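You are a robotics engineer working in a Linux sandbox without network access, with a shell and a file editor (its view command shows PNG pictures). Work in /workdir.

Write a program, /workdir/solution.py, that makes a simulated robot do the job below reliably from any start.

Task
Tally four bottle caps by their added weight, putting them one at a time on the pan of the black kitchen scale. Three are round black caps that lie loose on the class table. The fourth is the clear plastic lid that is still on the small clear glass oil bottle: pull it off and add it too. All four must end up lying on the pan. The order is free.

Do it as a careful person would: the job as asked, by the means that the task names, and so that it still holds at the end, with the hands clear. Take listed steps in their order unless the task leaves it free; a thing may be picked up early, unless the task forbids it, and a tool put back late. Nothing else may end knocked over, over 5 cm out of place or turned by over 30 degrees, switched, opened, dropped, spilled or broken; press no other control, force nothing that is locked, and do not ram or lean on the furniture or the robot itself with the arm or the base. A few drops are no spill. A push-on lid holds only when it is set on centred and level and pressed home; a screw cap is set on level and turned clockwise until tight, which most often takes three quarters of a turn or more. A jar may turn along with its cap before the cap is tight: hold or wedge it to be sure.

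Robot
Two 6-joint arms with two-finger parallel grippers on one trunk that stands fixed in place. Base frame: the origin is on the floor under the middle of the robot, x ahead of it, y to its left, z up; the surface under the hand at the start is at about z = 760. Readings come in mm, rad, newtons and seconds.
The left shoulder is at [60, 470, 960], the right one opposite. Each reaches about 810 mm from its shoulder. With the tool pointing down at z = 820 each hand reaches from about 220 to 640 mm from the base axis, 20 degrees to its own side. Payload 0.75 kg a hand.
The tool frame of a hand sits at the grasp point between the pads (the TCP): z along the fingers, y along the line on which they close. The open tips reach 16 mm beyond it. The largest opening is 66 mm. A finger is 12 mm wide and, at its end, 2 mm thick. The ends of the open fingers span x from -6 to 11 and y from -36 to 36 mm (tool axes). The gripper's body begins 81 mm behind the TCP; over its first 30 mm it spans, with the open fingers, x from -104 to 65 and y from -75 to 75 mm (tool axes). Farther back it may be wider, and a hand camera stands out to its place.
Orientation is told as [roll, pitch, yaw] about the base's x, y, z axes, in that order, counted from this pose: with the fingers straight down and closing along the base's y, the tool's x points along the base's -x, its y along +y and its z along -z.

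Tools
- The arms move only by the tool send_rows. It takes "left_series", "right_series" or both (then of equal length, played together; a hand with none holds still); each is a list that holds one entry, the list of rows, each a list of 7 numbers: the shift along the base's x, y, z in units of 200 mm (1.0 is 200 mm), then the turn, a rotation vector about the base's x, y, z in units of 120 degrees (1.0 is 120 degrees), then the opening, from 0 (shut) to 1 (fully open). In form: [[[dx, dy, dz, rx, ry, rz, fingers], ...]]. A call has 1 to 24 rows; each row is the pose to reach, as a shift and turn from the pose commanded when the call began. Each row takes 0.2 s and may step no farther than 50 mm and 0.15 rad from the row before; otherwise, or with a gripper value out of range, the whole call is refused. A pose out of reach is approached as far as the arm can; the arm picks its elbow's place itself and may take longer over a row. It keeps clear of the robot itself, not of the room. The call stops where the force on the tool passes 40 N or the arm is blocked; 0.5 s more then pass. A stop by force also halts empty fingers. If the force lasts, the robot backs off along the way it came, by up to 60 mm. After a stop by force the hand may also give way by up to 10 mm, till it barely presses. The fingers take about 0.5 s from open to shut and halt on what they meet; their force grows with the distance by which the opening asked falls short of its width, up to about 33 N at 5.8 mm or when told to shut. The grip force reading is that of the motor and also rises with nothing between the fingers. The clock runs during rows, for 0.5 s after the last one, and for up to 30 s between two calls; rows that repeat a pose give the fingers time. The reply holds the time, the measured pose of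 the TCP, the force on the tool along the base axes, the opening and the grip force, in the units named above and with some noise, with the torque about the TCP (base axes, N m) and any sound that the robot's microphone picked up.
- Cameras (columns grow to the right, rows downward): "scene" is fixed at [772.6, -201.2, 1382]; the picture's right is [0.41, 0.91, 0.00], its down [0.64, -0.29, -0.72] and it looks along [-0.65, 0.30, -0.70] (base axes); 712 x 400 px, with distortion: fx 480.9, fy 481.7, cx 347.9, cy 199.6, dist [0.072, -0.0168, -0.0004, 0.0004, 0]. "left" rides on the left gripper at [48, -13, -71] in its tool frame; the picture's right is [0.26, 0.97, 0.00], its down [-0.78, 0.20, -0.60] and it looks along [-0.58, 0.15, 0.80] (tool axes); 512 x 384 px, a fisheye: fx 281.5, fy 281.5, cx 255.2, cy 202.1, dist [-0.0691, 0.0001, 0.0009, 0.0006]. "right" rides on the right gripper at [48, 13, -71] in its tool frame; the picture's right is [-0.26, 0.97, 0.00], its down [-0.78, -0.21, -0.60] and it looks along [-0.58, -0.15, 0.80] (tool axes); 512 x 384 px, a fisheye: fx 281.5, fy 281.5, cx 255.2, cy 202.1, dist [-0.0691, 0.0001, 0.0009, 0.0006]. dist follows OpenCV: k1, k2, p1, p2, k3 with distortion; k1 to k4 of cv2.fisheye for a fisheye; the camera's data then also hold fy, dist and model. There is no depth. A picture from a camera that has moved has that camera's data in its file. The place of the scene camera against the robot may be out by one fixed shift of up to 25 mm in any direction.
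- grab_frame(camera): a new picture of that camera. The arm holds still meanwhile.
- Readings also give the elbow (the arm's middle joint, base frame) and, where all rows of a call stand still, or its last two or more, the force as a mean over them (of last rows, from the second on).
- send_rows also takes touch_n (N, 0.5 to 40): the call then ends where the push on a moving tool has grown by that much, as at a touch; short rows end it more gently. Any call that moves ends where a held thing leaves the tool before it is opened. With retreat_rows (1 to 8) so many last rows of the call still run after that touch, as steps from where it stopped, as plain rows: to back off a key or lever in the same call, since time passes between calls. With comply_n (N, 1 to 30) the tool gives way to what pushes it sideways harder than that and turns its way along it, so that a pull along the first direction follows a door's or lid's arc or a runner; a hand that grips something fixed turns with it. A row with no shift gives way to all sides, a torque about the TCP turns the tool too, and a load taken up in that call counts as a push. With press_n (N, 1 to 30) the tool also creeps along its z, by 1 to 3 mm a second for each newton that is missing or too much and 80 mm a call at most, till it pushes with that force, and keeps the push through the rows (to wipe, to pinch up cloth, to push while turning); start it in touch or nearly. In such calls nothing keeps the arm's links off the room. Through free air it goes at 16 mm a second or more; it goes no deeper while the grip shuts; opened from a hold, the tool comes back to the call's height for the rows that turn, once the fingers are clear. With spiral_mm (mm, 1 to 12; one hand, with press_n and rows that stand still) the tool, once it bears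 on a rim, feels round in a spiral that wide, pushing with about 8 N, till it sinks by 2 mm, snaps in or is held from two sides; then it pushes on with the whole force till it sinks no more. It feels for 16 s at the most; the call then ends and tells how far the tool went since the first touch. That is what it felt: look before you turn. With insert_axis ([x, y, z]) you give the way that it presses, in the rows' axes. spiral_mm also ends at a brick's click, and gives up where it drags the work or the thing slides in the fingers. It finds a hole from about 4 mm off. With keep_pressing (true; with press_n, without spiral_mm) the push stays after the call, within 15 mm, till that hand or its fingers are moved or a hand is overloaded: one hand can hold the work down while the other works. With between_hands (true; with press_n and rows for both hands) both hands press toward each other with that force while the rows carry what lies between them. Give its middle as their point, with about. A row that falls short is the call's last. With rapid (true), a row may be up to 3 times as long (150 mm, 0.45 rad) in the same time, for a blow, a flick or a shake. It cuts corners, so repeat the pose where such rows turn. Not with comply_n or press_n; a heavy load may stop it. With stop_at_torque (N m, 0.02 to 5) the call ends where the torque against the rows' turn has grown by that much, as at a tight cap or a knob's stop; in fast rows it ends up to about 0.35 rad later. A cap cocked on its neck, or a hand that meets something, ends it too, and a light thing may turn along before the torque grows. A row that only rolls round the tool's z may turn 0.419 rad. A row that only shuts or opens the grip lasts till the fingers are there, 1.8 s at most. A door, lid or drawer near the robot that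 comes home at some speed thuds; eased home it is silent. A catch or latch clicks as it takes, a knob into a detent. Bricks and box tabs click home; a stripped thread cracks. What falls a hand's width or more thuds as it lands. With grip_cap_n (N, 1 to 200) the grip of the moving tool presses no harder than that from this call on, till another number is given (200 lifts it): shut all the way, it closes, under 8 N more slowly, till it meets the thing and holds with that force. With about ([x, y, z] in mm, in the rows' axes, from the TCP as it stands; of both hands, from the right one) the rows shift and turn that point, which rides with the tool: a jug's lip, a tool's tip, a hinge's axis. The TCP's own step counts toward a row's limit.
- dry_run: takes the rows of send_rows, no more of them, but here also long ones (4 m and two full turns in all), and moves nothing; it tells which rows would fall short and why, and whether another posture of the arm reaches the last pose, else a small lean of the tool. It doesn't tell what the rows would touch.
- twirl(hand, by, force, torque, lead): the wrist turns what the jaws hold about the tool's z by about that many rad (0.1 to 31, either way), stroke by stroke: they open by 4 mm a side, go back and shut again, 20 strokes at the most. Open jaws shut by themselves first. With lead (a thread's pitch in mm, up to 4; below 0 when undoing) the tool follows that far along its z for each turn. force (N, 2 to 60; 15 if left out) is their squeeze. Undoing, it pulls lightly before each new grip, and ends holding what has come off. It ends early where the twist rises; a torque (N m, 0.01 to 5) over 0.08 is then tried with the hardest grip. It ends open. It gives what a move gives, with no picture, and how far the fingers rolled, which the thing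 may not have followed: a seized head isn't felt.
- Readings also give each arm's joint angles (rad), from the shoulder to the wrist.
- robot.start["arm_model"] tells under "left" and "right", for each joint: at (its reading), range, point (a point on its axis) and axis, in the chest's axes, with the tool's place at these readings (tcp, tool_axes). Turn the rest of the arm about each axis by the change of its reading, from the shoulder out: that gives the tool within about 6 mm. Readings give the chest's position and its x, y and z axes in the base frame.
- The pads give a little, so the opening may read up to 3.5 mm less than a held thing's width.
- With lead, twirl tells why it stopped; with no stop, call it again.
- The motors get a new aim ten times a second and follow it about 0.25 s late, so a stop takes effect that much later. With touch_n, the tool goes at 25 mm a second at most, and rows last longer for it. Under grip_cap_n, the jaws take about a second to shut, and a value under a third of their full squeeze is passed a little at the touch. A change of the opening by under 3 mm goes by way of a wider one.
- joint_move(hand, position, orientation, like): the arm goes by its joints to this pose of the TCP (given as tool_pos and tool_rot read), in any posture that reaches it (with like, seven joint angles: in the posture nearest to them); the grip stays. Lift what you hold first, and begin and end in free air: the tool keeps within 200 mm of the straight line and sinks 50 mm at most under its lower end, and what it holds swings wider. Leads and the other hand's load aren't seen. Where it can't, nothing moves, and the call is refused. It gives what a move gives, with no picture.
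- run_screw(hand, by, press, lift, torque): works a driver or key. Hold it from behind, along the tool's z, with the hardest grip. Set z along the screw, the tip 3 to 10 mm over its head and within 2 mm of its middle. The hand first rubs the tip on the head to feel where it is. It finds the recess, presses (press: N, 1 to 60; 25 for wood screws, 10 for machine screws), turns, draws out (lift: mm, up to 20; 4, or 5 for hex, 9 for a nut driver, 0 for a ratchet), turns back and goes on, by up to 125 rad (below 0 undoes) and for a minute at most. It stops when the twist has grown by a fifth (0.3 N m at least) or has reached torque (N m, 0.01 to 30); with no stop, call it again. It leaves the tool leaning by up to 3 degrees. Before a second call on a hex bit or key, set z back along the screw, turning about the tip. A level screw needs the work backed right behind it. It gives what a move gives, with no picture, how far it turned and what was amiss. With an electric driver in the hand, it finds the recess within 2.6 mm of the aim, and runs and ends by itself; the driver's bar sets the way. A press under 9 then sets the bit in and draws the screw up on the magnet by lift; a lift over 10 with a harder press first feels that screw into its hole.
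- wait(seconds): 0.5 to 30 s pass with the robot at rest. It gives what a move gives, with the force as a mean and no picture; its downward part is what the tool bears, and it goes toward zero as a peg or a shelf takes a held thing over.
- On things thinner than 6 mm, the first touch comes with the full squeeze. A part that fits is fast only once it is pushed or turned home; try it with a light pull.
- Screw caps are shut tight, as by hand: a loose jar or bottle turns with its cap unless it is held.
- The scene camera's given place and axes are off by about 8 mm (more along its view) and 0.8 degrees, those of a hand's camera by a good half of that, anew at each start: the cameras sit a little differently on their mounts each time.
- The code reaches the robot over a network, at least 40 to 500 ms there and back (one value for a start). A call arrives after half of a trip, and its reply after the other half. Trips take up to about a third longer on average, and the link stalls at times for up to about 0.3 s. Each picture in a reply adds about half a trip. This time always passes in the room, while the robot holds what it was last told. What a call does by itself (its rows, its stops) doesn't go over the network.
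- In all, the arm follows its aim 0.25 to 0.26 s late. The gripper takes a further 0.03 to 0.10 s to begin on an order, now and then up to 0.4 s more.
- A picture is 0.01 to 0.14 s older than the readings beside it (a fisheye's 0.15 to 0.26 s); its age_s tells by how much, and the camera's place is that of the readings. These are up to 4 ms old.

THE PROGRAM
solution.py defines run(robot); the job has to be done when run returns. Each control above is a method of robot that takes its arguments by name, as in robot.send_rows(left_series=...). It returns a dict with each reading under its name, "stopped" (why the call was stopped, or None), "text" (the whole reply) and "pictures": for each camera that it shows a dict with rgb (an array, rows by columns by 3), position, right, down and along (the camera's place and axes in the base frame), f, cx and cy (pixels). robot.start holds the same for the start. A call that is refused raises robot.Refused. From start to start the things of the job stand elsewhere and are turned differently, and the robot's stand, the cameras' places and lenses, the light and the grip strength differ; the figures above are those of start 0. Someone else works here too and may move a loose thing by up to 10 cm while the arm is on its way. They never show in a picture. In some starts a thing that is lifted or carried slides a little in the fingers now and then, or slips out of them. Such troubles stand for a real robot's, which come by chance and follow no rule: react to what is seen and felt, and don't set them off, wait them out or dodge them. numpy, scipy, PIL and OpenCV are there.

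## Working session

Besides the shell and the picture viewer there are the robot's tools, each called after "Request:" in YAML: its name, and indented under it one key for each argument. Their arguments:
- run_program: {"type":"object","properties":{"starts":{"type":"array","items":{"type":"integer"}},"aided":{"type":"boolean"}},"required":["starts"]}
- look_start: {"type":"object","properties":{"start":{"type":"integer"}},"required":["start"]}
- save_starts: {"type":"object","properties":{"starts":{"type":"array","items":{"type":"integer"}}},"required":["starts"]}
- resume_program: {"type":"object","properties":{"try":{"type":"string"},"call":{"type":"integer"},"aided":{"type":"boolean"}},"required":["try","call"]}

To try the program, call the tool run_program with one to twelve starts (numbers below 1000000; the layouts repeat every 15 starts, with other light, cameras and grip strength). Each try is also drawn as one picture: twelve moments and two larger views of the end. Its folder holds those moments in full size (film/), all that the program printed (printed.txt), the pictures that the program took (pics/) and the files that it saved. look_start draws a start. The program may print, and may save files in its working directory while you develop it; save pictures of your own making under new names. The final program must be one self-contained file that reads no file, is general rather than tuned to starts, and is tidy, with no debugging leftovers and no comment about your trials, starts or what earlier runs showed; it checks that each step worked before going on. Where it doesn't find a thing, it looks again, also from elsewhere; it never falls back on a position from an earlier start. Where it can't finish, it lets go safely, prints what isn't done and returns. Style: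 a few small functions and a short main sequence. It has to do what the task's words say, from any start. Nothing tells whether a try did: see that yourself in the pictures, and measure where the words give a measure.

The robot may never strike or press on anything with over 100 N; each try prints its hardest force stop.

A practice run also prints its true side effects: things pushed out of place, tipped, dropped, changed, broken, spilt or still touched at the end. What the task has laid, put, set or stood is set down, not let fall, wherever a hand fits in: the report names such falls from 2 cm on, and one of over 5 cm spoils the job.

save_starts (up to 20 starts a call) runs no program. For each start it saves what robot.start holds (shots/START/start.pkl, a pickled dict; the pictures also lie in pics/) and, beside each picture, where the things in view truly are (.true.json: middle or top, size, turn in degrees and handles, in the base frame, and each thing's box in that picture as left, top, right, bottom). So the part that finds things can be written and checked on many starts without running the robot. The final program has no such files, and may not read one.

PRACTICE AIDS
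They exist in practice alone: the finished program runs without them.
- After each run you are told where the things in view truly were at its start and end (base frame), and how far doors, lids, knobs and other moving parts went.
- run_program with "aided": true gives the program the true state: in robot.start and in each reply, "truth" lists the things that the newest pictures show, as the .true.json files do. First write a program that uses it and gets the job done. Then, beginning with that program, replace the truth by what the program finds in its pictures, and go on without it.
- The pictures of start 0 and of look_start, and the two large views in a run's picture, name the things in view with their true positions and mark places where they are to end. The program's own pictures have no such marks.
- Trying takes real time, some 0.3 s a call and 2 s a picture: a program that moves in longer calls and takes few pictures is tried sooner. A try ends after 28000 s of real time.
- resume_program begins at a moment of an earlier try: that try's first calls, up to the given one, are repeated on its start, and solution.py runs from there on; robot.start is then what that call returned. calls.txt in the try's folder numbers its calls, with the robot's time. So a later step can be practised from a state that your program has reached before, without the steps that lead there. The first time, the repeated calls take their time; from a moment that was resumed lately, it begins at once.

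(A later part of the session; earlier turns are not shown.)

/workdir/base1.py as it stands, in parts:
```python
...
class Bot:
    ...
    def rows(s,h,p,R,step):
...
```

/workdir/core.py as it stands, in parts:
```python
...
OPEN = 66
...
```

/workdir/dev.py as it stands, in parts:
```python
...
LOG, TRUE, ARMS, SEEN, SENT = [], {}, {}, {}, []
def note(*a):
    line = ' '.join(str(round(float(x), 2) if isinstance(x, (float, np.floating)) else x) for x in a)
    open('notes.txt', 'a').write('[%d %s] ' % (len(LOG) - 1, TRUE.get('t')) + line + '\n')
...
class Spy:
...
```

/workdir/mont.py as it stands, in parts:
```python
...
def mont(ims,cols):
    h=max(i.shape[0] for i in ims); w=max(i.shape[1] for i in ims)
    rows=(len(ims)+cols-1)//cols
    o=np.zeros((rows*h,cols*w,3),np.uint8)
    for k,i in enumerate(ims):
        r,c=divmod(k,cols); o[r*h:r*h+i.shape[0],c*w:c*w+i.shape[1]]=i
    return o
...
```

```bash
cd /workdir && ls runs | tail -20; ls runs/013_start101 runs/013_start101/film; cat mont.py; cat runs/013_start104/notes.txt | cut -c1-260
```

```text
010_start0
010_start3
011_start0
011_start3
011_start7
011_start8
012_start1
012_start11
012_start2
012_start4
012_start7
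012_start9
013_start101
013_start102
013_start103
013_start104
013_start105
013_start106
013_start107
013_start108
runs/013_start101:
calls.txt
cam.pkl
film
film.png
log.pkl
notes.txt
pics
printed.txt
pushes.txt
sent.pkl
solution.py

runs/013_start101/film:
00_0s.png
01_18s.png
02_38s.png
03_58s.png
04_84s.png
05_102s.png
06_131s.png
07_159s.png
08_190s.png
09_227s.png
10_271s.png
11_314s.png
import cv2,numpy as np,sys
def mont(ims,cols):
    h=max(i.shape[0] for i in ims); w=max(i.shape[1] for i in ims)
    rows=(len(ims)+cols-1)//cols
    o=np.zeros((rows*h,cols*w,3),np.uint8)
    for k,i in enumerate(ims):
        r,c=divmod(k,cols); o[r*h:r*h+i.shape[0],c*w:c*w+i.shape[1]]=i
    return o
if __name__=='__main__':
    out=sys.argv[1]; cols=int(sys.argv[2]); sc=float(sys.argv[3])
    ims=[]
    for f in sys.argv[4:]:
        i=cv2.imread(f); i=cv2.resize(i,None,fx=sc,fy=sc,interpolation=cv2.INTER_CUBIC if sc>1 else cv2.INTER_AREA)
        cv2.putText(i,f[-30:],(3,12),0,0.4,(0,255,255),1); ims.append(i)
    cv2.imwrite(out,mont(ims,cols))
[2 12.1] mount [ 3.7  3.4 -8.6] 0.7
[2 12.1]    fit left True 92 [-0.1 -0.  -0.   1.2  0.2  0.3  0.   0.  -0.   9.8 -0.4  0.   0.7]
[2 12.1] find True 452.0 22.0 0.0 0.93
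[3 15.5]    fit left True 79 [-0.  -0.  -0.   0.2 -0.3  0.2  0.  -0.  -0.   0.1  1.3 -0.  -0.1]
[4 18.8]    fit left True 74 [ 0.  -0.1 -0.   0.4  0.4 -0.1  0.  -0.3 -0.   1.5 -3.3 -0.2 -0.2]
[7 28.6] mount [-2.  -0.3  4.8] 0.85
[7 28.6]    fit right True 86 [  0.1   0.1   0.   -2.3  -1.8   0.5  -0.   -0.1   0.  -24.2 -13.1  -0.3   0.7]
[7 28.6] find True 436.0 6.0 0.0 0.56
[8 31.9]    fit right True 79 [-0.   0.1 -0.  -0.1 -0.1 -0.  -0.  -0.   0.  -0.7 -0.6 -0.   0.1]
[9 35.1]    fit right True 93 [-0.   0.  -0.  -0.  -0.2  0.1  0.1  0.   0.  -0.3 -1.  -0.1 -0. ]
[9 38.4] SURVEY 4  bottle [ 44. 124.] 0.53 e (next bottle 0.28 [ 186. -130.]) | (next lid 0.34 [ 58. 198.]) | cap [-48. 120.] 0.78 e cap [ -48. -120.] 0.73 e cap [  40. -120.] 0.56 e (next cap 0.37 [-114. -168.]) |
[10 45.9]    fit left True 93 [ 0.  -0.   0.1  0.1 -0.1  0.2 -0.  -0.  -0.  -0.2  0.1 -0.  -0.1]
[11 48.5]    fit left True 81 [-0.  -0.1  0.1  0.1  0.3 -0.1 -0.  -0.1  0.   0.4 -1.1 -0.4  0.1]
[12 56.1]    fit right True 91 [-0.  -0.  -0.1 -0.   0.3 -0.1 -0.1  0.  -0.   0.3 -0.  -0.  -0.2]
[13 58.7]    fit right True 92 [-0.   0.1 -0.1  0.1 -0.  -0.3 -0.   0.  -0.   0.4 -0.7  0.5 -0.2]
[13 62.9] SURVEY 8  bottle [ 44. 124.] 0.53 e (next bottle 0.35 [ 188. -118.]) | (next lid 0.35 [ 46. 184.]) | cap [-48. 120.] 0.86 e cap [ -48. -120.] 0.73 e cap [  42. -120.] 0.66 e (next cap 0.37 [-114. -168.]) |
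[13 62.9] plan right bottle [ 44. 124. 806.] 10 30 room 8.44
[13 62.9] plan left lid [ 44. 124. 851.] 78.97 50 room 26.64
[14 77.9]  sight lid 0.73 [-1.   1.5] e 
[15 80.2]  sight lid 0.73 [-1.5  1.5] e 
[16 82.2]  sight lid 0.73 [-1.5  1. ] e 
[16 86.0] took bottle 48.2 [-0.4  0.2  1.1]
[17 87.6]  sight lid 0.76 [-2.5  1.5] e 
[18 90.0]  sight lid 0.79 [-2.5  1.5] e 
[19 92.0]  sight lid 0.75 [-2.5  1. ] e 
[19 96.3] took lid 45.4 [ 0.9 -0.4 -1.1]
[19 99.2]   !! left None ['heard: pop'] 45.4 [6.6, -1.7, -2.6]
[19 111.9] pulled 30 26.85 45.4
[19 111.9] plan left lid [-31.5  31.5 793. ] 18.97 50 room 6.2
[20 135.2]    fit left True 80 [ 0.  -0.1  0.1 -0.2  0.2 -0.  -0.1 -0.1 -0.   0.8 -0.1  0.1 -0. ]
[21 138.4]    fit left True 75 [ 0.  -0.   0.   0.1 -0.1 -0.  -0.  -0.  -0.  -0.  -0.  -0.  -0. ]
[22 144.6]    fit right True 79 [ 0.   0.  -0.   0.1 -0.1 -0.  -0.   0.  -0.   0.  -0.2 -0.  -0.1]
[23 147.8]    fit right True 94 [ 0.   0.  -0.  -0.  -0.1  0.   0.  -0.   0.   0.  -0.  -0.1 -0. ]
[23 151.1] SURVEY 4  bottle [ 42. 126.] 0.61 e (next bottle 0.28 [ 186. -132.]) | lid [-34.  32.] 0.77 e (next lid 0.36 [ 60. 198.]) | cap [-48. 120.] 0.81 e cap [ -48. -120.] 0.74 e cap [  40. -120.] 0.61 e (next cap 0.38 [-114. -166.]) |
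[23 151.1] plan left cap [-48. 120. 772.] 0 70 room 8.5
[24 159.9]  sight cap 0.84 [ 0.5 -1. ] e 
[25 162.5]  sight cap 0.82 [ 2. -1.] e 
[26 164.4]  sight cap 0.81 [1. 0.] e 
[26 168.3] took cap 26.5 [-0.4 -1.  -0.1]
[26 170.6] plan left cap [-41. -41. 792.] 0 70 room 13.68
[27 191.6]    fit left True 82 [ 0.   0.   0.  -0.1  0.2  0.1 -0.  -0.  -0.  -0.   0.1 -0.  -0. ]
[28 194.9]    fit left True 75 [ 0.  -0.   0.   0.1 -0.2 -0.  -0.  -0.  -0.  -0.   0.1 -0.  -0. ]
[29 201.1]    fit right True 82 [ 0.   0.   0.  -0.1  0.1 -0.   0.  -0.   0.  -0.1 -0.   0.   0. ]
[30 204.3]    fit right True 94 [ 0.  -0.   0.   0.1 -0.1  0.   0.  -0.   0.  -0.   0.1 -0.  -0. ]
[30 207.6] SURVEY 4  bottle [ 42. 126.] 0.60 e (next bottle 0.30 [ 186. -130.]) | lid [-34.  34.] 0.75 e (next lid 0.36 [ 62. 202.]) | cap [-42. -42.] 0.78 e cap [ -48. -120.] 0.74 e cap [  42. -118.] 0.61 e (next cap 0.35 [-114. -168.]) |
[30 207.6] plan right cap [ -48. -120.  772.] 0 70 room 9.44
[31 215.5]  sight cap 0.82 [0.5 1.5] e 
[32 217.8]  sight cap 0.86 [-1.5  0. ] e 
[33 219.8]  sight cap 0.86 [-1.  1.] e 
[33 223.7] took cap 26.6 [-2.5  0.1 -0.8]
[33 225.9] plan right cap [ 41. -41. 792.] 0 70 room 11.46
[34 247.2]    fit left True 82 [ 0.   0.  -0.   0.1  0.1  0.1 -0.  -0.  -0.  -0.1  0.2 -0.1 -0. ]
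[35 250.4]    fit left True 75 [ 0.  -0.   0.  -0.  -0.1  0.  -0.  -0.   0.  -0.1  0.1  0.   0. ]
[36 256.5]    fit right True 80 [ 0.   0.  -0.   0.   0.  -0.   0.  -0.   0.  -0.1 -0.   0.   0. ]
[37 259.8]    fit right True 91 [ 0.  -0.   0.   0.  -0.   0.1  0.  -0.   0.  -0.1  0.  -0.1  0. ]
[37 263.0] SURVEY 4  bottle [ 42. 126.] 0.60 e (next bottle 0.28 [ 44. 188.]) | lid [-34.  34.] 0.80 e (next lid 0.36 [ 60. 198.]) | cap [-42. -42.] 0.78 e cap [ 42. -40.] 0.67 e cap [  42. -120.] 0.62 e (next cap 0.37 [-114. -168.]) |
[37 263.0] plan right cap [  42. -120.  772.] 0 70 room 7.52
[38 271.3]  sight cap 0.77 [-1.5  0. ] e 
[39 273.7]  sight cap 0.82 [-2.   0.5] e 
[40 275.7]  sight cap 0.81 [-2.  0.] e 
[40 279.5] took cap 26.4 [-0.3  0.2  1.1]
[40 281.9] plan right cap [  0. -41. 792.] -20 70 room 7.24
[41 302.8]    fit left True 81 [-0.  -0.   0.   0.   0.  -0.   0.   0.  -0.   0.2  0.1 -0.1 -0. ]
[42 306.1]    fit left True 75 [ 0.   0.  -0.  -0.  -0.1  0.  -0.  -0.  -0.  -0.  -0.1 -0.1 -0. ]
[43 312.4]    fit right True 81 [ 0.   0.  -0.  -0.1  0.1  0.   0.  -0.   0.  -0.1  0.   0.1  0. ]
[44 315.6]    fit right True 91 [ 0.  -0.  -0.   0.  -0.1  0.   0.  -0.   0.   0.   0.  -0.   0. ]
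[44 318.9] SURVEY 4  bottle [ 42. 126.] 0.62 e (next bottle 0.30 [ 186. -130.]) | lid [-34.  34.] 0.75 e (next lid 0.38 [ 62. 202.]) | cap [-42. -42.] 0.77 e cap [  0. -38.] 0.76 e cap [ 42. -40.] 0.68 e (next cap 0.37 [-114. -166.]) |
[44 318.9] end
```

```bash
cd /workdir && ls runs/013_start101/pics | tail -12; cat > ends.py <<'E'
import sys,glob,cv2,numpy as np
from mont import mont
ims=[]
for d in sorted(glob.glob('runs/%s_start*'%sys.argv[1]),key=lambda d:int(d.split('start')[1])):
    f=sorted(glob.glob(d+'/pics/*left.png'))[-1]
    im=cv2.imread(f)[20:300,70:440].copy(); cv2.putText(im,d[5:],(3,14),0,.5,(0,255,255)); ims.append(im)
cv2.imwrite('v/a.png',mont(ims,4))
E
python ends.py 013
```

```text
168_right.json
168_right.png
171_right.json
171_right.png
185_left.json
185_left.png
187_left.json
187_left.png
191_right.json
191_right.png
193_right.json
193_right.png
```

View /workdir/v/a.png

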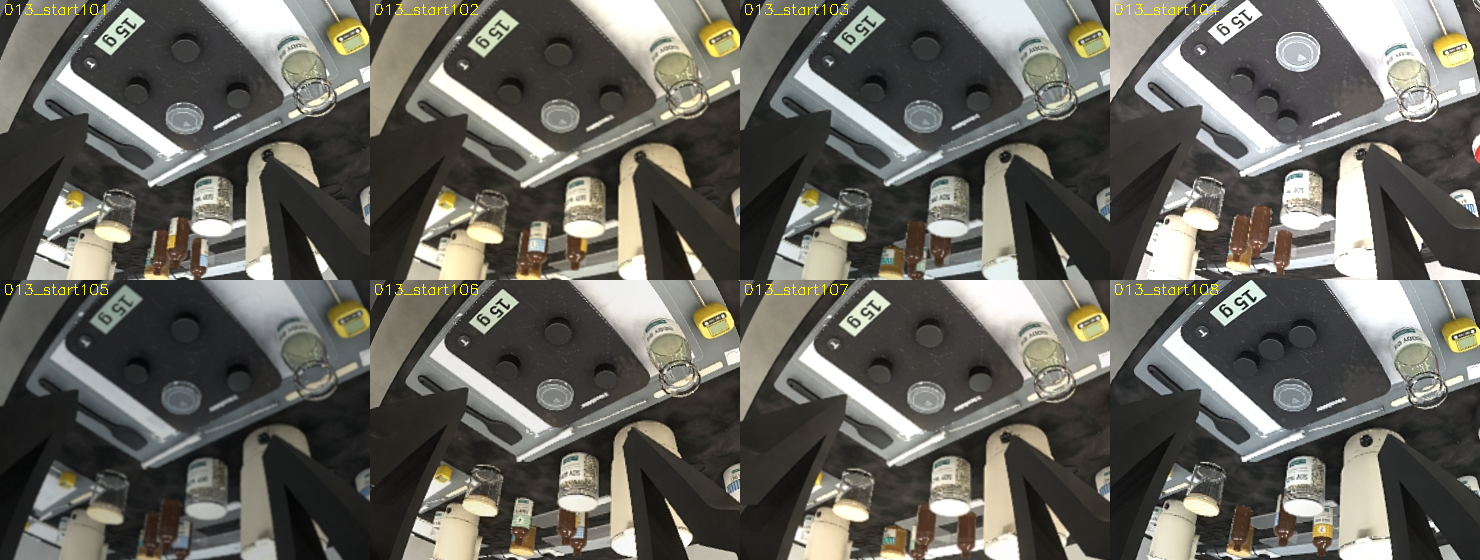

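```bash
cd /workdir && cat > fault.py <<'E'


_send = Spy.send_rows
def _callers():
    f, out = sys._getframe(2), {}
    while f: out.setdefault(f.f_code.co_name, f.f_locals); f = f.f_back
    return out
def _faulty(s, **k):
    if not hasattr(s, 'rng'):
        s.rng = np.random.default_rng(int(sum(s.start['left_tool_pos']) * 10 + sum(s.start['left_force']) * 1000 + 50000)); s.todo = {'lid': 1, 'cap': 2}
    C = _callers(); h = next(iter(k))[:-7]; a = ARMS[h]; rows = k[h + '_series'][0]
    if 'put_on_pan' in C and 'push' in C and C['push']['step'] == 20 and a.opening == 0 and a.width > 8:
        name = C['put_on_pan']['grip'].kind.name
        if s.todo[name]:
            s.todo[name] -= 1
            i = int(s.rng.uniform(0, .6) * (len(rows) - 3))
            rows[i + 1:i + 1] = [rows[i][:6] + [(a.width + 8) / OPEN]] * 2
            note('FAULT drop', name, i, len(rows))
    return _send(s, **k)
Spy.send_rows = _faulty
E
cat core.py dev.py fault.py > solution.py && python -c "import solution"
```

```text
(no output)
```

Request:
run_program:
  starts: [200,201,202,209]
  aided: true

```text
start 200: the program ran to its end; ended at 659 s after 323 calls; force stops 0; side effects: none; picture: runs/014_start200/film.png
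truly, at the start (base frame, mm): bottle cap middle [350.0, 100.0, 770.0], turned -90.0 degrees; kitchen scale pan top [398.0, -20.0, 780.0], turned -90.0 degrees; bottle cap middle [350.0, -140.0, 770.0], turned -90.0 degrees; bottle cap middle [440.0, -140.0, 770.0], turned -90.0 degrees; oil bottle middle [440.0, 105.0, 807.0], turned -90.0 degrees; plastic lid middle [440.0, 105.0, 851.0], turned -90.0 degrees; kitchen scale tare button middle [294.0, -75.0, 781.0], slid to -0.0 (shut 0.0, open 2.0); candle wick middle [395.0, 258.0, 833.0], turned -90.0 degrees; kitchen scale middle [380.0, -20.0, 771.0], turned -90.0 degrees; spatula middle [378.0, -187.0, 765.0], turned -1.0 degrees; wooden lid middle [510.0, 260.0, 839.0], turned -90.0 degrees; wicked jar middle [395.0, 258.0, 800.0], turned -90.0 degrees; laminated menu middle [382.0, -10.0, 761.0], turned -91.0 degrees; work mat middle [400.0, -15.0, 760.0], turned -90.0 degrees; wick sticker middle [395.0, 258.0, 771.0], turned -90.0 degrees; thermometer middle [377.0, 172.0, 774.0], turned -89.0 degrees
truly, at the end (base frame, mm): bottle cap middle [357.0, 21.0, 788.0], turned 87.0 degrees; kitchen scale pan top [398.0, -20.0, 780.0], turned -90.0 degrees; bottle cap middle [350.0, -140.0, 770.0], turned -90.0 degrees; bottle cap middle [440.0, -140.0, 770.0], turned -90.0 degrees; oil bottle middle [443.0, 106.0, 807.0], turned -90.0 degrees; candle wick middle [395.0, 258.0, 833.0], turned -90.0 degrees; wicked jar middle [395.0, 258.0, 800.0], turned -90.0 degrees; probe cap middle [303.0, 171.0, 764.0], turned -89.0 degrees; candle snuffer middle [305.0, 400.0, 776.0], turned -90.0 degrees; lighter button middle [395.0, 325.0, 775.0], slid to -0.0 (shut 0.0, open 1.0); wick sticker middle [395.0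, 258.0, 771.0], turned -90.0 degrees; probe cap middle [305.0, -408.0, 765.0], turned -92.0 degrees; arc lighter middle [379.0, 324.0, 767.0], turned -87.0 degrees; spatula middle [378.0, -187.0, 765.0], turned -1.0 degrees; wooden lid middle [510.0, 260.0, 839.0], turned -90.0 degrees; kitchen scale tare button middle [294.0, -75.0, 781.0], slid to -0.0 (shut 0.0, open 2.0)
truly, parts that move: kitchen scale tare button slides from 0 (shut) to 2 (open) mm: -0 at the start, -0 to -0 on the way, -0 at the end; lighter button slides from 0 (shut) to 1 (open) mm: -0 at the start, -0 to -0 on the way, -0 at the end; power button slides from 0 (shut) to 1 (open) mm: -0 at the start, -0 to -0 on the way, -0 at the end; unit button slides from 0 (shut) to 1 (open) mm: -0 at the start, -0 to -0 on the way, -0 at the end; dial turns from 0 (shut) to 355 (open) degrees: 0 at the start, 0 to 0 on the way, 0 at the end; melter heat switch turns from 0 (shut) to 14 (open) degrees: -0 at the start, -0 to -0 on the way, -0 at the end
Setback: the lid is not where it was seen.
Setback: the lid is not where it was seen.
Setback: the lid is not where it was seen.
Setback: the lid is not where it was seen.
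Setback: the lid is not where it was seen.
Setback: the lid is not where it was seen.
Setback: the lid is not where it was seen.
Setback: the lid is not where it was seen.
Setback: the lid is not where it was seen.
Setback: the lid is not where it was seen.
Setback: the lid is not where it was seen.
Not done: 2 cap(s) and 1 lid not seen on the pan.

start 201: the program ran to its end; ended at 426 s after 217 calls; force stops 0; side effects: none; picture: runs/014_start201/film.png
truly, at the start (base frame, mm): bottle cap middle [350.0, 100.0, 770.0], turned -90.0 degrees; kitchen scale pan top [398.0, -20.0, 780.0], turned -90.0 degrees; bottle cap middle [350.0, -140.0, 770.0], turned -90.0 degrees; bottle cap middle [440.0, -140.0, 770.0], turned -90.0 degrees; oil bottle middle [440.0, 105.0, 807.0], turned -90.0 degrees; plastic lid middle [440.0, 105.0, 851.0], turned -90.0 degrees; candle wick middle [395.0, 258.0, 833.0], turned -90.0 degrees; probe cap middle [303.0, 171.0, 765.0], turned -89.0 degrees; wicked jar middle [395.0, 258.0, 800.0], turned -90.0 degrees; thermometer middle [377.0, 172.0, 774.0], turned -89.0 degrees; kitchen scale tare button middle [294.0, -75.0, 781.0], slid to -0.0 (shut 0.0, open 2.0); wooden lid middle [510.0, 260.0, 839.0], turned -90.0 degrees; kitchen scale middle [380.0, -20.0, 771.0], turned -90.0 degrees; spatula middle [378.0, -187.0, 765.0], turned -1.0 degrees; laminated menu middle [382.0, -10.0, 761.0], turned -91.0 degrees; work mat middle [400.0, -15.0, 760.0], turned -90.0 degrees
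truly, at the end (base frame, mm): bottle cap middle [358.0, 20.0, 788.0], turned -93.0 degrees; kitchen scale pan top [398.0, -20.0, 780.0], turned -90.0 degrees; bottle cap middle [358.0, -60.0, 788.0], turned -85.0 degrees; bottle cap middle [439.0, -61.0, 788.0], turned -84.0 degrees; oil bottle middle [441.0, 105.0, 807.0], turned -90.0 degrees; candle wick middle [395.0, 258.0, 833.0], turned -90.0 degrees; wicked jar middle [395.0, 258.0, 800.0], turned -90.0 degrees; probe cap middle [303.0, 171.0, 765.0], turned -89.0 degrees; candle snuffer middle [305.0, 400.0, 776.0], turned -90.0 degrees; probe cap middle [305.0, -408.0, 765.0], turned -92.0 degrees; spatula middle [378.0, -187.0, 765.0], turned -1.0 degrees; arc lighter middle [379.0, 324.0, 767.0], turned -87.0 degrees; kitchen scale tare button middle [294.0, -75.0, 781.0], slid to -0.0 (shut 0.0, open 2.0); wooden lid middle [510.0, 260.0, 839.0], turned -90.0 degrees; thermometer middle [377.0, 172.0, 774.0], turned -89.0 degrees; wooden lid middle [518.0, -333.0, 839.0], turned -90.0 degrees
truly, parts that move: kitchen scale tare button slides from 0 (shut) to 2 (open) mm: -0 at the start, -0 to -0 on the way, -0 at the end; power button slides from 0 (shut) to 1 (open) mm: -0 at the start, -0 to -0 on the way, -0 at the end; unit button slides from 0 (shut) to 1 (open) mm: -0 at the start, -0 to -0 on the way, -0 at the end; dial turns from 0 (shut) to 355 (open) degrees: 0 at the start, 0 to 0 on the way, 0 at the end; melter heat switch turns from 0 (shut) to 14 (open) degrees: -0 at the start, -0 to -0 on the way, -0 at the end; lighter button slides from 0 (shut) to 1 (open) mm: -0 at the start, -0 to -0 on the way, -0 at the end
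Done: the three caps and the lid lie on the pan.

start 202: the program ran to its end; ended at 1261 s after 501 calls; force stops 0; side effects: bottle cap was let fall 2 cm into its place; picture: runs/014_start202/film.png
truly, at the start (base frame, mm): bottle cap middle [350.0, 50.0, 770.0], turned -90.0 degrees; kitchen scale pan top [398.0, -70.0, 780.0], turned -90.0 degrees; bottle cap middle [350.0, -190.0, 770.0], turned -90.0 degrees; bottle cap middle [440.0, -190.0, 770.0], turned -90.0 degrees; oil bottle middle [463.0, 55.0, 807.0], turned 8.0 degrees; plastic lid middle [463.0, 55.0, 851.0], turned 8.0 degrees; candle wick middle [395.0, 208.0, 833.0], turned -90.0 degrees; probe cap middle [303.0, 120.0, 765.0], turned -89.0 degrees; wicked jar middle [395.0, 208.0, 800.0], turned -90.0 degrees; thermometer middle [377.0, 122.0, 774.0], turned -89.0 degrees; wooden lid middle [510.0, 210.0, 839.0], turned -90.0 degrees; kitchen scale middle [380.0, -70.0, 771.0], turned -90.0 degrees; laminated menu middle [382.0, -60.0, 761.0], turned -91.0 degrees; work mat middle [400.0, -66.0, 760.0], turned -90.0 degrees; candle jar middle [510.0, 210.0, 800.0], turned -90.0 degrees; wick sticker middle [520.0, 129.0, 762.0], turned -95.0 degrees
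truly, at the end (base frame, mm): bottle cap middle [374.0, 29.0, 775.0], turned -180.0 degrees; kitchen scale pan top [398.0, -70.0, 780.0], turned -90.0 degrees; bottle cap middle [350.0, -190.0, 770.0], turned -90.0 degrees; bottle cap middle [440.0, -110.0, 788.0], turned -86.0 degrees; oil bottle middle [465.0, 55.0, 807.0], turned 7.0 degrees; candle wick middle [395.0, 208.0, 833.0], turned -90.0 degrees; candle snuffer middle [305.0, 350.0, 776.0], turned -90.0 degrees; wicked jar middle [395.0, 208.0, 800.0], turned -90.0 degrees; kitchen scale tare button middle [294.0, -125.0, 781.0], slid to -0.0 (shut 0.0, open 2.0); spatula middle [378.0, -237.0, 765.0], turned -1.0 degrees; probe cap middle [303.0, 120.0, 765.0], turned -89.0 degrees; arc lighter middle [379.0, 274.0, 767.0], turned -87.0 degrees; probe cap middle [305.0, -458.0, 765.0], turned -92.0 degrees; wooden lid middle [510.0, 210.0, 839.0], turned -90.0 degrees; unit button middle [436.0, 134.0, 787.0], slid to -0.0 (shut 0.0, open 1.0); power button middle [437.0, 111.0, 787.0], slid to -0.0 (shut 0.0, open 1.0)
truly, parts that move: kitchen scale tare button slides from 0 (shut) to 2 (open) mm: -0 at the start, -0 to -0 on the way, -0 at the end; lighter button slides from 0 (shut) to 1 (open) mm: -0 at the start, -0 to -0 on the way, -0 at the end; power button slides from 0 (shut) to 1 (open) mm: -0 at the start, -0 to -0 on the way, -0 at the end; unit button slides from 0 (shut) to 1 (open) mm: -0 at the start, -0 to -0 on the way, -0 at the end; dial turns from 0 (shut) to 355 (open) degrees: 0 at the start, 0 to 0 on the way, 0 at the end; melter heat switch turns from 0 (shut) to 14 (open) degrees: -0 at the start, -0 to -0 on the way, -0 at the end
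Setback: the lid is not where it was seen.
Setback: the lid is not where it was seen.
Setback: the lid is not where it was seen.
Setback: the lid is not where it was seen.
Setback: the lid is not where it was seen.
Setback: the lid is not where it was seen.
Setback: the lid is not where it was seen.
Setback: the lid is not where it was seen.
Setback: the lid is not where it was seen.
Setback: the lid is not where it was seen.
Setback: the lid is not where it was seen.
Not done: 2 cap(s) and 1 lid not seen on the pan.

start 209: the program ran to its end; ended at 475 s after 239 calls; force stops 0; side effects: none; picture: runs/014_start209/film.png
truly, at the start (base frame, mm): bottle cap middle [400.0, 150.0, 770.0], turned -90.0 degrees; kitchen scale pan top [448.0, 30.0, 780.0], turned -90.0 degrees; bottle cap middle [400.0, -90.0, 770.0], turned -90.0 degrees; bottle cap middle [490.0, -90.0, 770.0], turned -90.0 degrees; oil bottle middle [490.0, 155.0, 807.0], turned -90.0 degrees; plastic lid middle [490.0, 155.0, 851.0], turned -90.0 degrees; kitchen scale tare button middle [344.0, -25.0, 781.0], slid to -0.0 (shut 0.0, open 2.0); probe cap middle [353.0, 220.0, 765.0], turned -89.0 degrees; candle wick middle [445.0, 308.0, 833.0], turned -90.0 degrees; wicked jar middle [445.0, 308.0, 800.0], turned -90.0 degrees; kitchen scale middle [430.0, 30.0, 771.0], turned -90.0 degrees; spatula middle [428.0, -137.0, 765.0], turned -1.0 degrees; thermometer middle [427.0, 222.0, 774.0], turned -89.0 degrees; laminated menu middle [432.0, 40.0, 761.0], turned -91.0 degrees; work mat middle [451.0, 34.0, 760.0], turned -90.0 degrees; wooden lid middle [560.0, 310.0, 839.0], turned -90.0 degrees
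truly, at the end (base frame, mm): bottle cap middle [409.0, 67.0, 788.0], turned -101.0 degrees; kitchen scale pan top [448.0, 30.0, 780.0], turned -90.0 degrees; bottle cap middle [409.0, -11.0, 788.0], turned -85.0 degrees; bottle cap middle [493.0, -12.0, 788.0], turned -85.0 degrees; oil bottle middle [489.0, 157.0, 807.0], turned -90.0 degrees; probe cap middle [353.0, 220.0, 764.0], turned -89.0 degrees; candle wick middle [445.0, 308.0, 833.0], turned -90.0 degrees; probe cap middle [355.0, -358.0, 765.0], turned -92.0 degrees; wicked jar middle [445.0, 308.0, 800.0], turned -90.0 degrees; candle snuffer middle [355.0, 450.0, 776.0], turned -90.0 degrees; lighter button middle [445.0, 375.0, 775.0], slid to -0.0 (shut 0.0, open 1.0); arc lighter middle [429.0, 374.0, 767.0], turned -87.0 degrees; spatula middle [428.0, -137.0, 765.0], turned -1.0 degrees; thermometer middle [427.0, 222.0, 774.0], turned -89.0 degrees; kitchen scale tare button middle [344.0, -25.0, 781.0], slid to -0.0 (shut 0.0, open 2.0); wooden lid middle [560.0, 310.0, 839.0], turned -90.0 degrees
truly, parts that move: kitchen scale tare button slides from 0 (shut) to 2 (open) mm: -0 at the start, -0 to -0 on the way, -0 at the end; lighter button slides from 0 (shut) to 1 (open) mm: -0 at the start, -0 to -0 on the way, -0 at the end; power button slides from 0 (shut) to 1 (open) mm: -0 at the start, -0 to -0 on the way, -0 at the end; unit button slides from 0 (shut) to 1 (open) mm: -0 at the start, -0 to -0 on the way, -0 at the end; dial turns from 0 (shut) to 355 (open) degrees: 0 at the start, 0 to 0 on the way, 0 at the end; melter heat switch turns from 0 (shut) to 14 (open) degrees: -0 at the start, -0 to -0 on the way, -0 at the end
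Done: the three caps and the lid lie on the pan.
```

```bash
cd /workdir && for s in 200 202; do grep -E "FAULT|SURVEY|SETB|heard|plan" runs/014_start$s/notes.txt | cut -c1-330 | head -20; echo; done; for s in 201 209; do grep -E "FAULT|SETB|heard|plan" runs/014_start$s/notes.txt | cut -c1-130; echo; done; python ends.py 014
```

```text
[9 35.6] SURVEY 4  bottle [ 42. 124.] 0.66 e[ 0. -1.] (next bottle 0.34 [164. 200.]) | (next lid 0.38 [ 60. 204.]) | cap [-48. 120.] 0.84 e[0. 0.] cap [ -48. -120.] 0.69 e[0. 0.] cap [  42. -120.] 0.60 e[0. 0.] (next cap 0.35 [-114. -168.]) |
[13 59.7] SURVEY 8  bottle [ 42. 124.] 0.67 e[ 0. -1.] (next bottle 0.34 [ 184. -122.]) | (next lid 0.38 [ 48. 186.]) | cap [-48. 120.] 0.92 e[0. 0.] cap [  42. -120.] 0.71 e[0. 0.] cap [ -48. -120.] 0.70 e[0. 0.] (next cap 0.35 [-114. -168.]) |
[13 59.7] plan right bottle [ 42. 124. 806.] 20 35 room 16.84
[13 59.7] plan left lid [ 42. 124. 851.] 58.93 50 room 36.22
[19 96.0]   !! left None ['heard: pop'] 45.5 [2.2, -1.6, -0.6]
[19 107.3] plan left lid [ 31.5 -31.5 793. ] 13.93 50 room 13.25
[19 107.3] FAULT drop lid 0 13
[23 144.6] SURVEY 4  bottle [ 46. 126.] 0.62 e[1. 0.] (next bottle 0.32 [158. 198.]) | lid [44. 66.] 0.66 e[ 1. -1.] (next lid 0.38 [ 60. 198.]) | cap [-48. 120.] 0.84 e[0. 0.] cap [ -48. -120.] 0.71 e[0. 0.] cap [  42. -120.] 0.63 e[0. 0.] (next cap 0.38 [-112. -170.]) |
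[23 144.6] plan right lid [ 44.  66. 791.] 0 70 room 17.73
[24 154.8] SETBACK the lid is not where it was seen 0.41 [-3.   2.5] [array([ 43.,  67., 785., 180.])]
[28 177.3] SURVEY 4  bottle [ 44. 126.] 0.60 e[-1.  0.] (next bottle 0.33 [158. 198.]) | lid [44. 66.] 0.65 e[ 1. -1.] (next lid 0.38 [ 58. 198.]) | cap [-48. 120.] 0.84 e[0. 0.] cap [ -48. -120.] 0.68 e[0. 0.] cap [  42. -120.] 0.59 e[0. 0.] (next cap 0.39 [-114. -168.]) |
[28 177.3] plan right lid [ 44.  66. 791.] 0 70 room 16.38
[29 187.6] SETBACK the lid is not where it was seen 0.34 [-3.   0.5] [array([ 43.,  67., 785., 180.])]
[33 210.3] SURVEY 4  bottle [ 46. 126.] 0.60 e[1. 0.] (next bottle 0.34 [160. 198.]) | lid [44. 66.] 0.66 e[ 1. -1.] (next lid 0.38 [ 60. 198.]) | cap [-48. 120.] 0.84 e[0. 0.] cap [ -48. -120.] 0.71 e[0. 0.] cap [  42. -120.] 0.64 e[0. 0.] (next cap 0.37 [-114. -166.]) |
[33 210.3] plan right lid [ 44.  66. 791.] 0 70 room 17.7
[34 220.8] SETBACK the lid is not where it was seen 0.36 [-2.5  2. ] [array([ 43.,  67., 785., 180.])]
[38 243.4] SURVEY 4  bottle [ 46. 126.] 0.59 e[1. 0.] (next bottle 0.38 [160. 198.]) | lid [44. 66.] 0.65 e[ 1. -1.] (next lid 0.42 [ 58. 198.]) | cap [-48. 120.] 0.84 e[0. 0.] cap [ -48. -120.] 0.69 e[0. 0.] cap [  42. -120.] 0.60 e[0. 0.] (next cap 0.35 [-114. -168.]) |
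[38 243.4] plan left cap [-48. 120. 772.] 0 70 room 9.8
[41 260.3] plan left cap [-41.  41. 792.] 0 70 room 20.03
[41 260.3] FAULT drop cap 1 9

[9 40.2] SURVEY 4  bottle [ 66. 124.] 0.54 e[ 1. -1.] (next bottle 0.36 [164. 202.]) | (next lid 0.39 [ 60. 202.]) | cap [-48. 120.] 0.85 e[0. 0.] cap [ -48. -120.] 0.66 e[0. 0.] cap [  42. -120.] 0.61 e[0. 0.] (next cap 0.37 [-116. -164.]) |
[13 66.0] SURVEY 8  bottle [ 66. 124.] 0.58 e[ 1. -1.] (next bottle 0.36 [164. 202.]) | (next lid 0.40 [ 48. 186.]) | cap [-48. 120.] 0.85 e[0. 0.] cap [  42. -120.] 0.70 e[0. 0.] cap [ -48. -120.] 0.69 e[0. 0.] (next cap 0.37 [-116. -164.]) |
[13 66.0] plan right bottle [ 66. 124. 806.] 20 35 room 14.36
[13 66.0] plan left lid [ 66. 124. 851.] 62.12 50 room 26.43
[19 107.1]   !! left None ['heard: pop'] 45.3 [-0.4, 0.8, -4.3]
[19 120.5] plan left lid [-31.5  31.5 793. ] 52.12 50 room 7.03
[19 120.5] FAULT drop lid 1 12
[23 162.3] SURVEY 4  bottle [ 68. 126.] 0.50 e[1. 0.] (next bottle 0.37 [160. 200.]) | (next lid 0.35 [  50. -240.]) | cap [-48. 120.] 0.86 e[0. 0.] cap [ -48. -120.] 0.71 e[0. 0.] cap [  42. -120.] 0.63 e[0. 0.] (next cap 0.39 [-114. -166.]) |
[27 187.8] SURVEY 8  bottle [ 68. 126.] 0.50 e[1. 0.] (next bottle 0.37 [160. 200.]) | (next lid 0.36 [ 46. 186.]) | cap [-48. 120.] 0.86 e[0. 0.] cap [  42. -120.] 0.72 e[0. 0.] cap [ -48. -120.] 0.71 e[0. 0.] (next cap 0.39 [-114. -166.]) |
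[27 187.8] plan right bottle [ 68. 126. 806.] 20 35 room 12.52
[27 187.8] plan left lid [ 68. 126. 851.] 62.53 50 room 27.61
[28 201.9] SETBACK the lid is not where it was seen 0.27 [4. 7.] [array([ 13., 110., 767., 180.])]
[32 236.6] SURVEY 4  bottle [ 68. 126.] 0.47 e[1. 0.] (next bottle 0.35 [162. 200.]) | (next lid 0.38 [ 62. 202.]) | cap [-48. 120.] 0.85 e[0. 0.] cap [ -48. -120.] 0.70 e[0. 0.] cap [  42. -120.] 0.61 e[0. 0.] (next cap 0.38 [-112. -168.]) |
[36 262.6] SURVEY 8  bottle [ 68. 126.] 0.50 e[1. 0.] (next bottle 0.35 [162. 200.]) | (next lid 0.38 [ 62. 202.]) | cap [-48. 120.] 0.85 e[0. 0.] cap [  42. -120.] 0.72 e[0. 0.] cap [ -48. -120.] 0.70 e[0. 0.] (next cap 0.38 [-112. -168.]) |
[36 262.6] plan right bottle [ 68. 126. 806.] 20 35 room 12.53
[36 262.6] plan left lid [ 68. 126. 851.] 62.6 50 room 27.6
[37 276.3] SETBACK the lid is not where it was seen 0.34 [4.5 7. ] [array([ 13., 110., 767., 180.])]
[41 310.9] SURVEY 4  bottle [ 68. 126.] 0.51 e[1. 0.] (next bottle 0.36 [160. 200.]) | (next lid 0.36 [ 60. 198.]) | cap [-48. 120.] 0.86 e[0. 0.] cap [ -48. -120.] 0.70 e[0. 0.] cap [  42. -120.] 0.60 e[0. 0.] (next cap 0.38 [-114. -166.]) |
[45 337.0] SURVEY 8  bottle [ 68. 126.] 0.52 e[1. 0.] (next bottle 0.36 [160. 200.]) | (next lid 0.36 [ 60. 198.]) | cap [-48. 120.] 0.86 e[0. 0.] cap [  42. -120.] 0.71 e[0. 0.] cap [ -48. -120.] 0.70 e[0. 0.] (next cap 0.38 [-114. -166.]) |
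[45 337.0] plan right bottle [ 68. 126. 806.] 20 35 room 12.59

[13 63.2] plan right bottle [ 42. 126. 806.] 20 35 room 16.84
[13 63.2] plan left lid [ 42. 126. 851.] 60.08 50 room 38.22
[19 97.0]   !! left None ['heard: pop'] 45.5 [-0.8, 1.0, -0.3]
[19 111.8] plan left lid [ 31.5 -31.5 793. ] 15.08 50 room 13.45
[19 111.8] FAULT drop lid 2 14
[23 151.0] plan left cap [-48. 120. 772.] 0 70 room 9.8
[26 174.9] plan left cap [-41.  41. 792.] 0 70 room 20.04
[26 174.9] FAULT drop cap 1 10
[30 210.1] plan left cap [-44. 120. 772.] 0 70 room 9.8
[33 230.6] plan left cap [-41.  41. 792.] 0 70 room 19.43
[33 230.6] FAULT drop cap 1 10
[37 267.0] plan left cap [-42. 118. 772.] 0 70 room 8.81
[40 284.9] plan left cap [-41.  41. 792.] 0 70 room 19.5
[44 319.5] plan right cap [ -48. -120.  772.] 0 70 room 9.8
[47 336.9] plan right cap [-41. -41. 792.] 0 70 room 44.41
[51 371.6] plan right cap [  42. -120.  772.] 0 70 room 7.7
[54 390.1] plan right cap [ 41. -41. 792.] 0 70 room 7.92

[13 62.5] plan right bottle [ 42. 126. 806.] 10 30 room 8.44
[13 62.5] plan left lid [ 42. 126. 851.] 79.2 50 room 28.82
[19 98.3]   !! left None ['heard: pop'] 45.4 [12.9, -5.2, -2.1]
[19 110.6] plan left lid [ 31.5 -31.5 793. ] 19.2 50 room 12.47
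[19 110.6] FAULT drop lid 4 16
[19 114.8]   !! left None ['heard: thud'] 0.1 [-6.0, 4.7, -1.9]
[23 150.9] plan left lid [ 32.  54. 791.] -60 60 room 7.73
[26 169.7] plan left lid [ 31.5  31.5 793. ] -60 60 room 14.23
[30 204.4] plan left cap [-48. 120. 772.] 0 70 room 8.35
[33 222.4] plan left cap [-41.  41. 792.] 0 70 room 21.37
[33 222.4] FAULT drop cap 2 9
[37 257.6] plan left cap [-44.  72. 790.] 0 70 room 18.52
[40 276.9] plan left cap [-41.  41. 792.] 0 70 room 23.14
[40 276.9] FAULT drop cap 0 7
[44 312.2] plan left cap [-30.  72. 790.] 0 70 room 6.96
[47 329.5] plan left cap [-41.  41. 792.] 0 70 room 23.14
[51 364.2] plan right cap [ -48. -120.  772.] 0 70 room 9.45
[54 382.4] plan right cap [-41. -41. 792.] 0 70 room 42.07
[58 417.9] plan right cap [  42. -120.  772.] 0 70 room 7.55
[61 438.4] plan right cap [ 41. -41. 792.] 0 70 room 22.72
```

View /workdir/v/a.png

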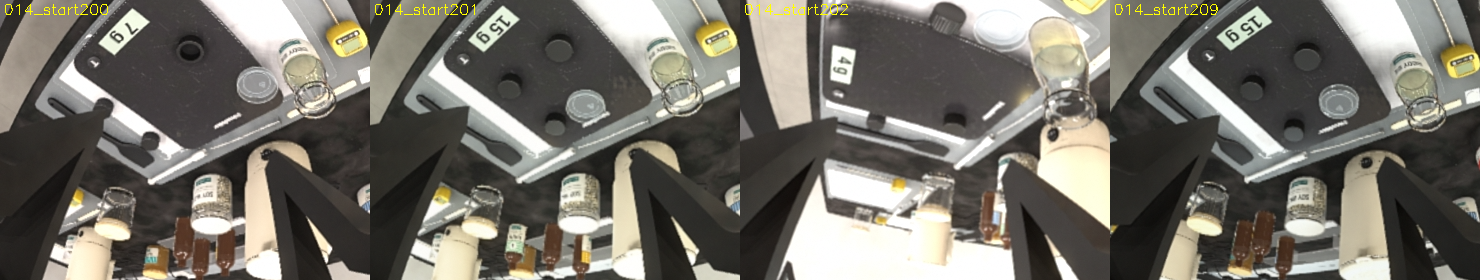

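```bash
cd /workdir && cat rp.py && python - <<'E'
import pickle,cv2; from mont import mont
ims=[]
for s,ii in ((200,(24,20)),(202,(20,21,24,25))):
    st,L=pickle.load(open(f'runs/014_start{s}/log.pkl','rb'))
    for i in ii:
        c,r=L[i][:2]; im=r['pictures'][c]['rgb'][...,::-1].copy(); cv2.putText(im,'%d %d %s'%(s,i,c),(3,14),0,.5,(0,255,255)); ims.append(im)
cv2.imwrite('v/a.png',mont(ims,3))
E
```

```text
import pickle,sys,time,glob,core; from core import *; from mont import mont
np.set_printoptions(precision=2,suppress=True,linewidth=190)
class Fake:
    def grab_frame(s,camera): return s.r
def placed(run,only=None):
    st,L=pickle.load(open(f'{run}/log.pkl','rb')); cams=pickle.load(open(run+'/cam.pkl','rb')); R=Fake(); R.start=st; A={h:Arm(R,h) for h in('left','right')}
    if isinstance(cams,list): cams=dict(enumerate(cams))
    P=next((t['top'] for t in st.get('truth',[]) if t['name']=='kitchen scale pan'),None)
    for i,(c,r,s,k) in enumerate(L):
        if i not in cams or (only and i not in only): continue
        a=A[c]; R.r=r; a.read(s); a.__dict__.update(k); T={}
        for t in r.get('truth',[]):
            if t['name']=='kitchen scale pan': P=t['top']
        for t in r.get('truth',[]):
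            if 'centre' in t: T.setdefault(t['name'],[]).append(np.array(t['centre'])-[P[0],P[1],0])
        v=View(a); v.camera,v.tool=cams[i]; yield i,v,T
def draw(v,*pts,s=1):
    im=v.lens['rgb'][...,::-1].copy(); im[np.isnan(v.grey),2]=160; im=cv2.resize(im,None,fx=s,fy=s,interpolation=cv2.INTER_CUBIC)
    for X,col in zip(pts,[(0,255,0),(0,0,255),(255,0,0)]):
        for u in v.pixels(X).reshape(-1,2): cv2.circle(im,tuple(np.round((u+.5)*s-.5).astype(int).tolist()),1,col,-1)
    return im
```

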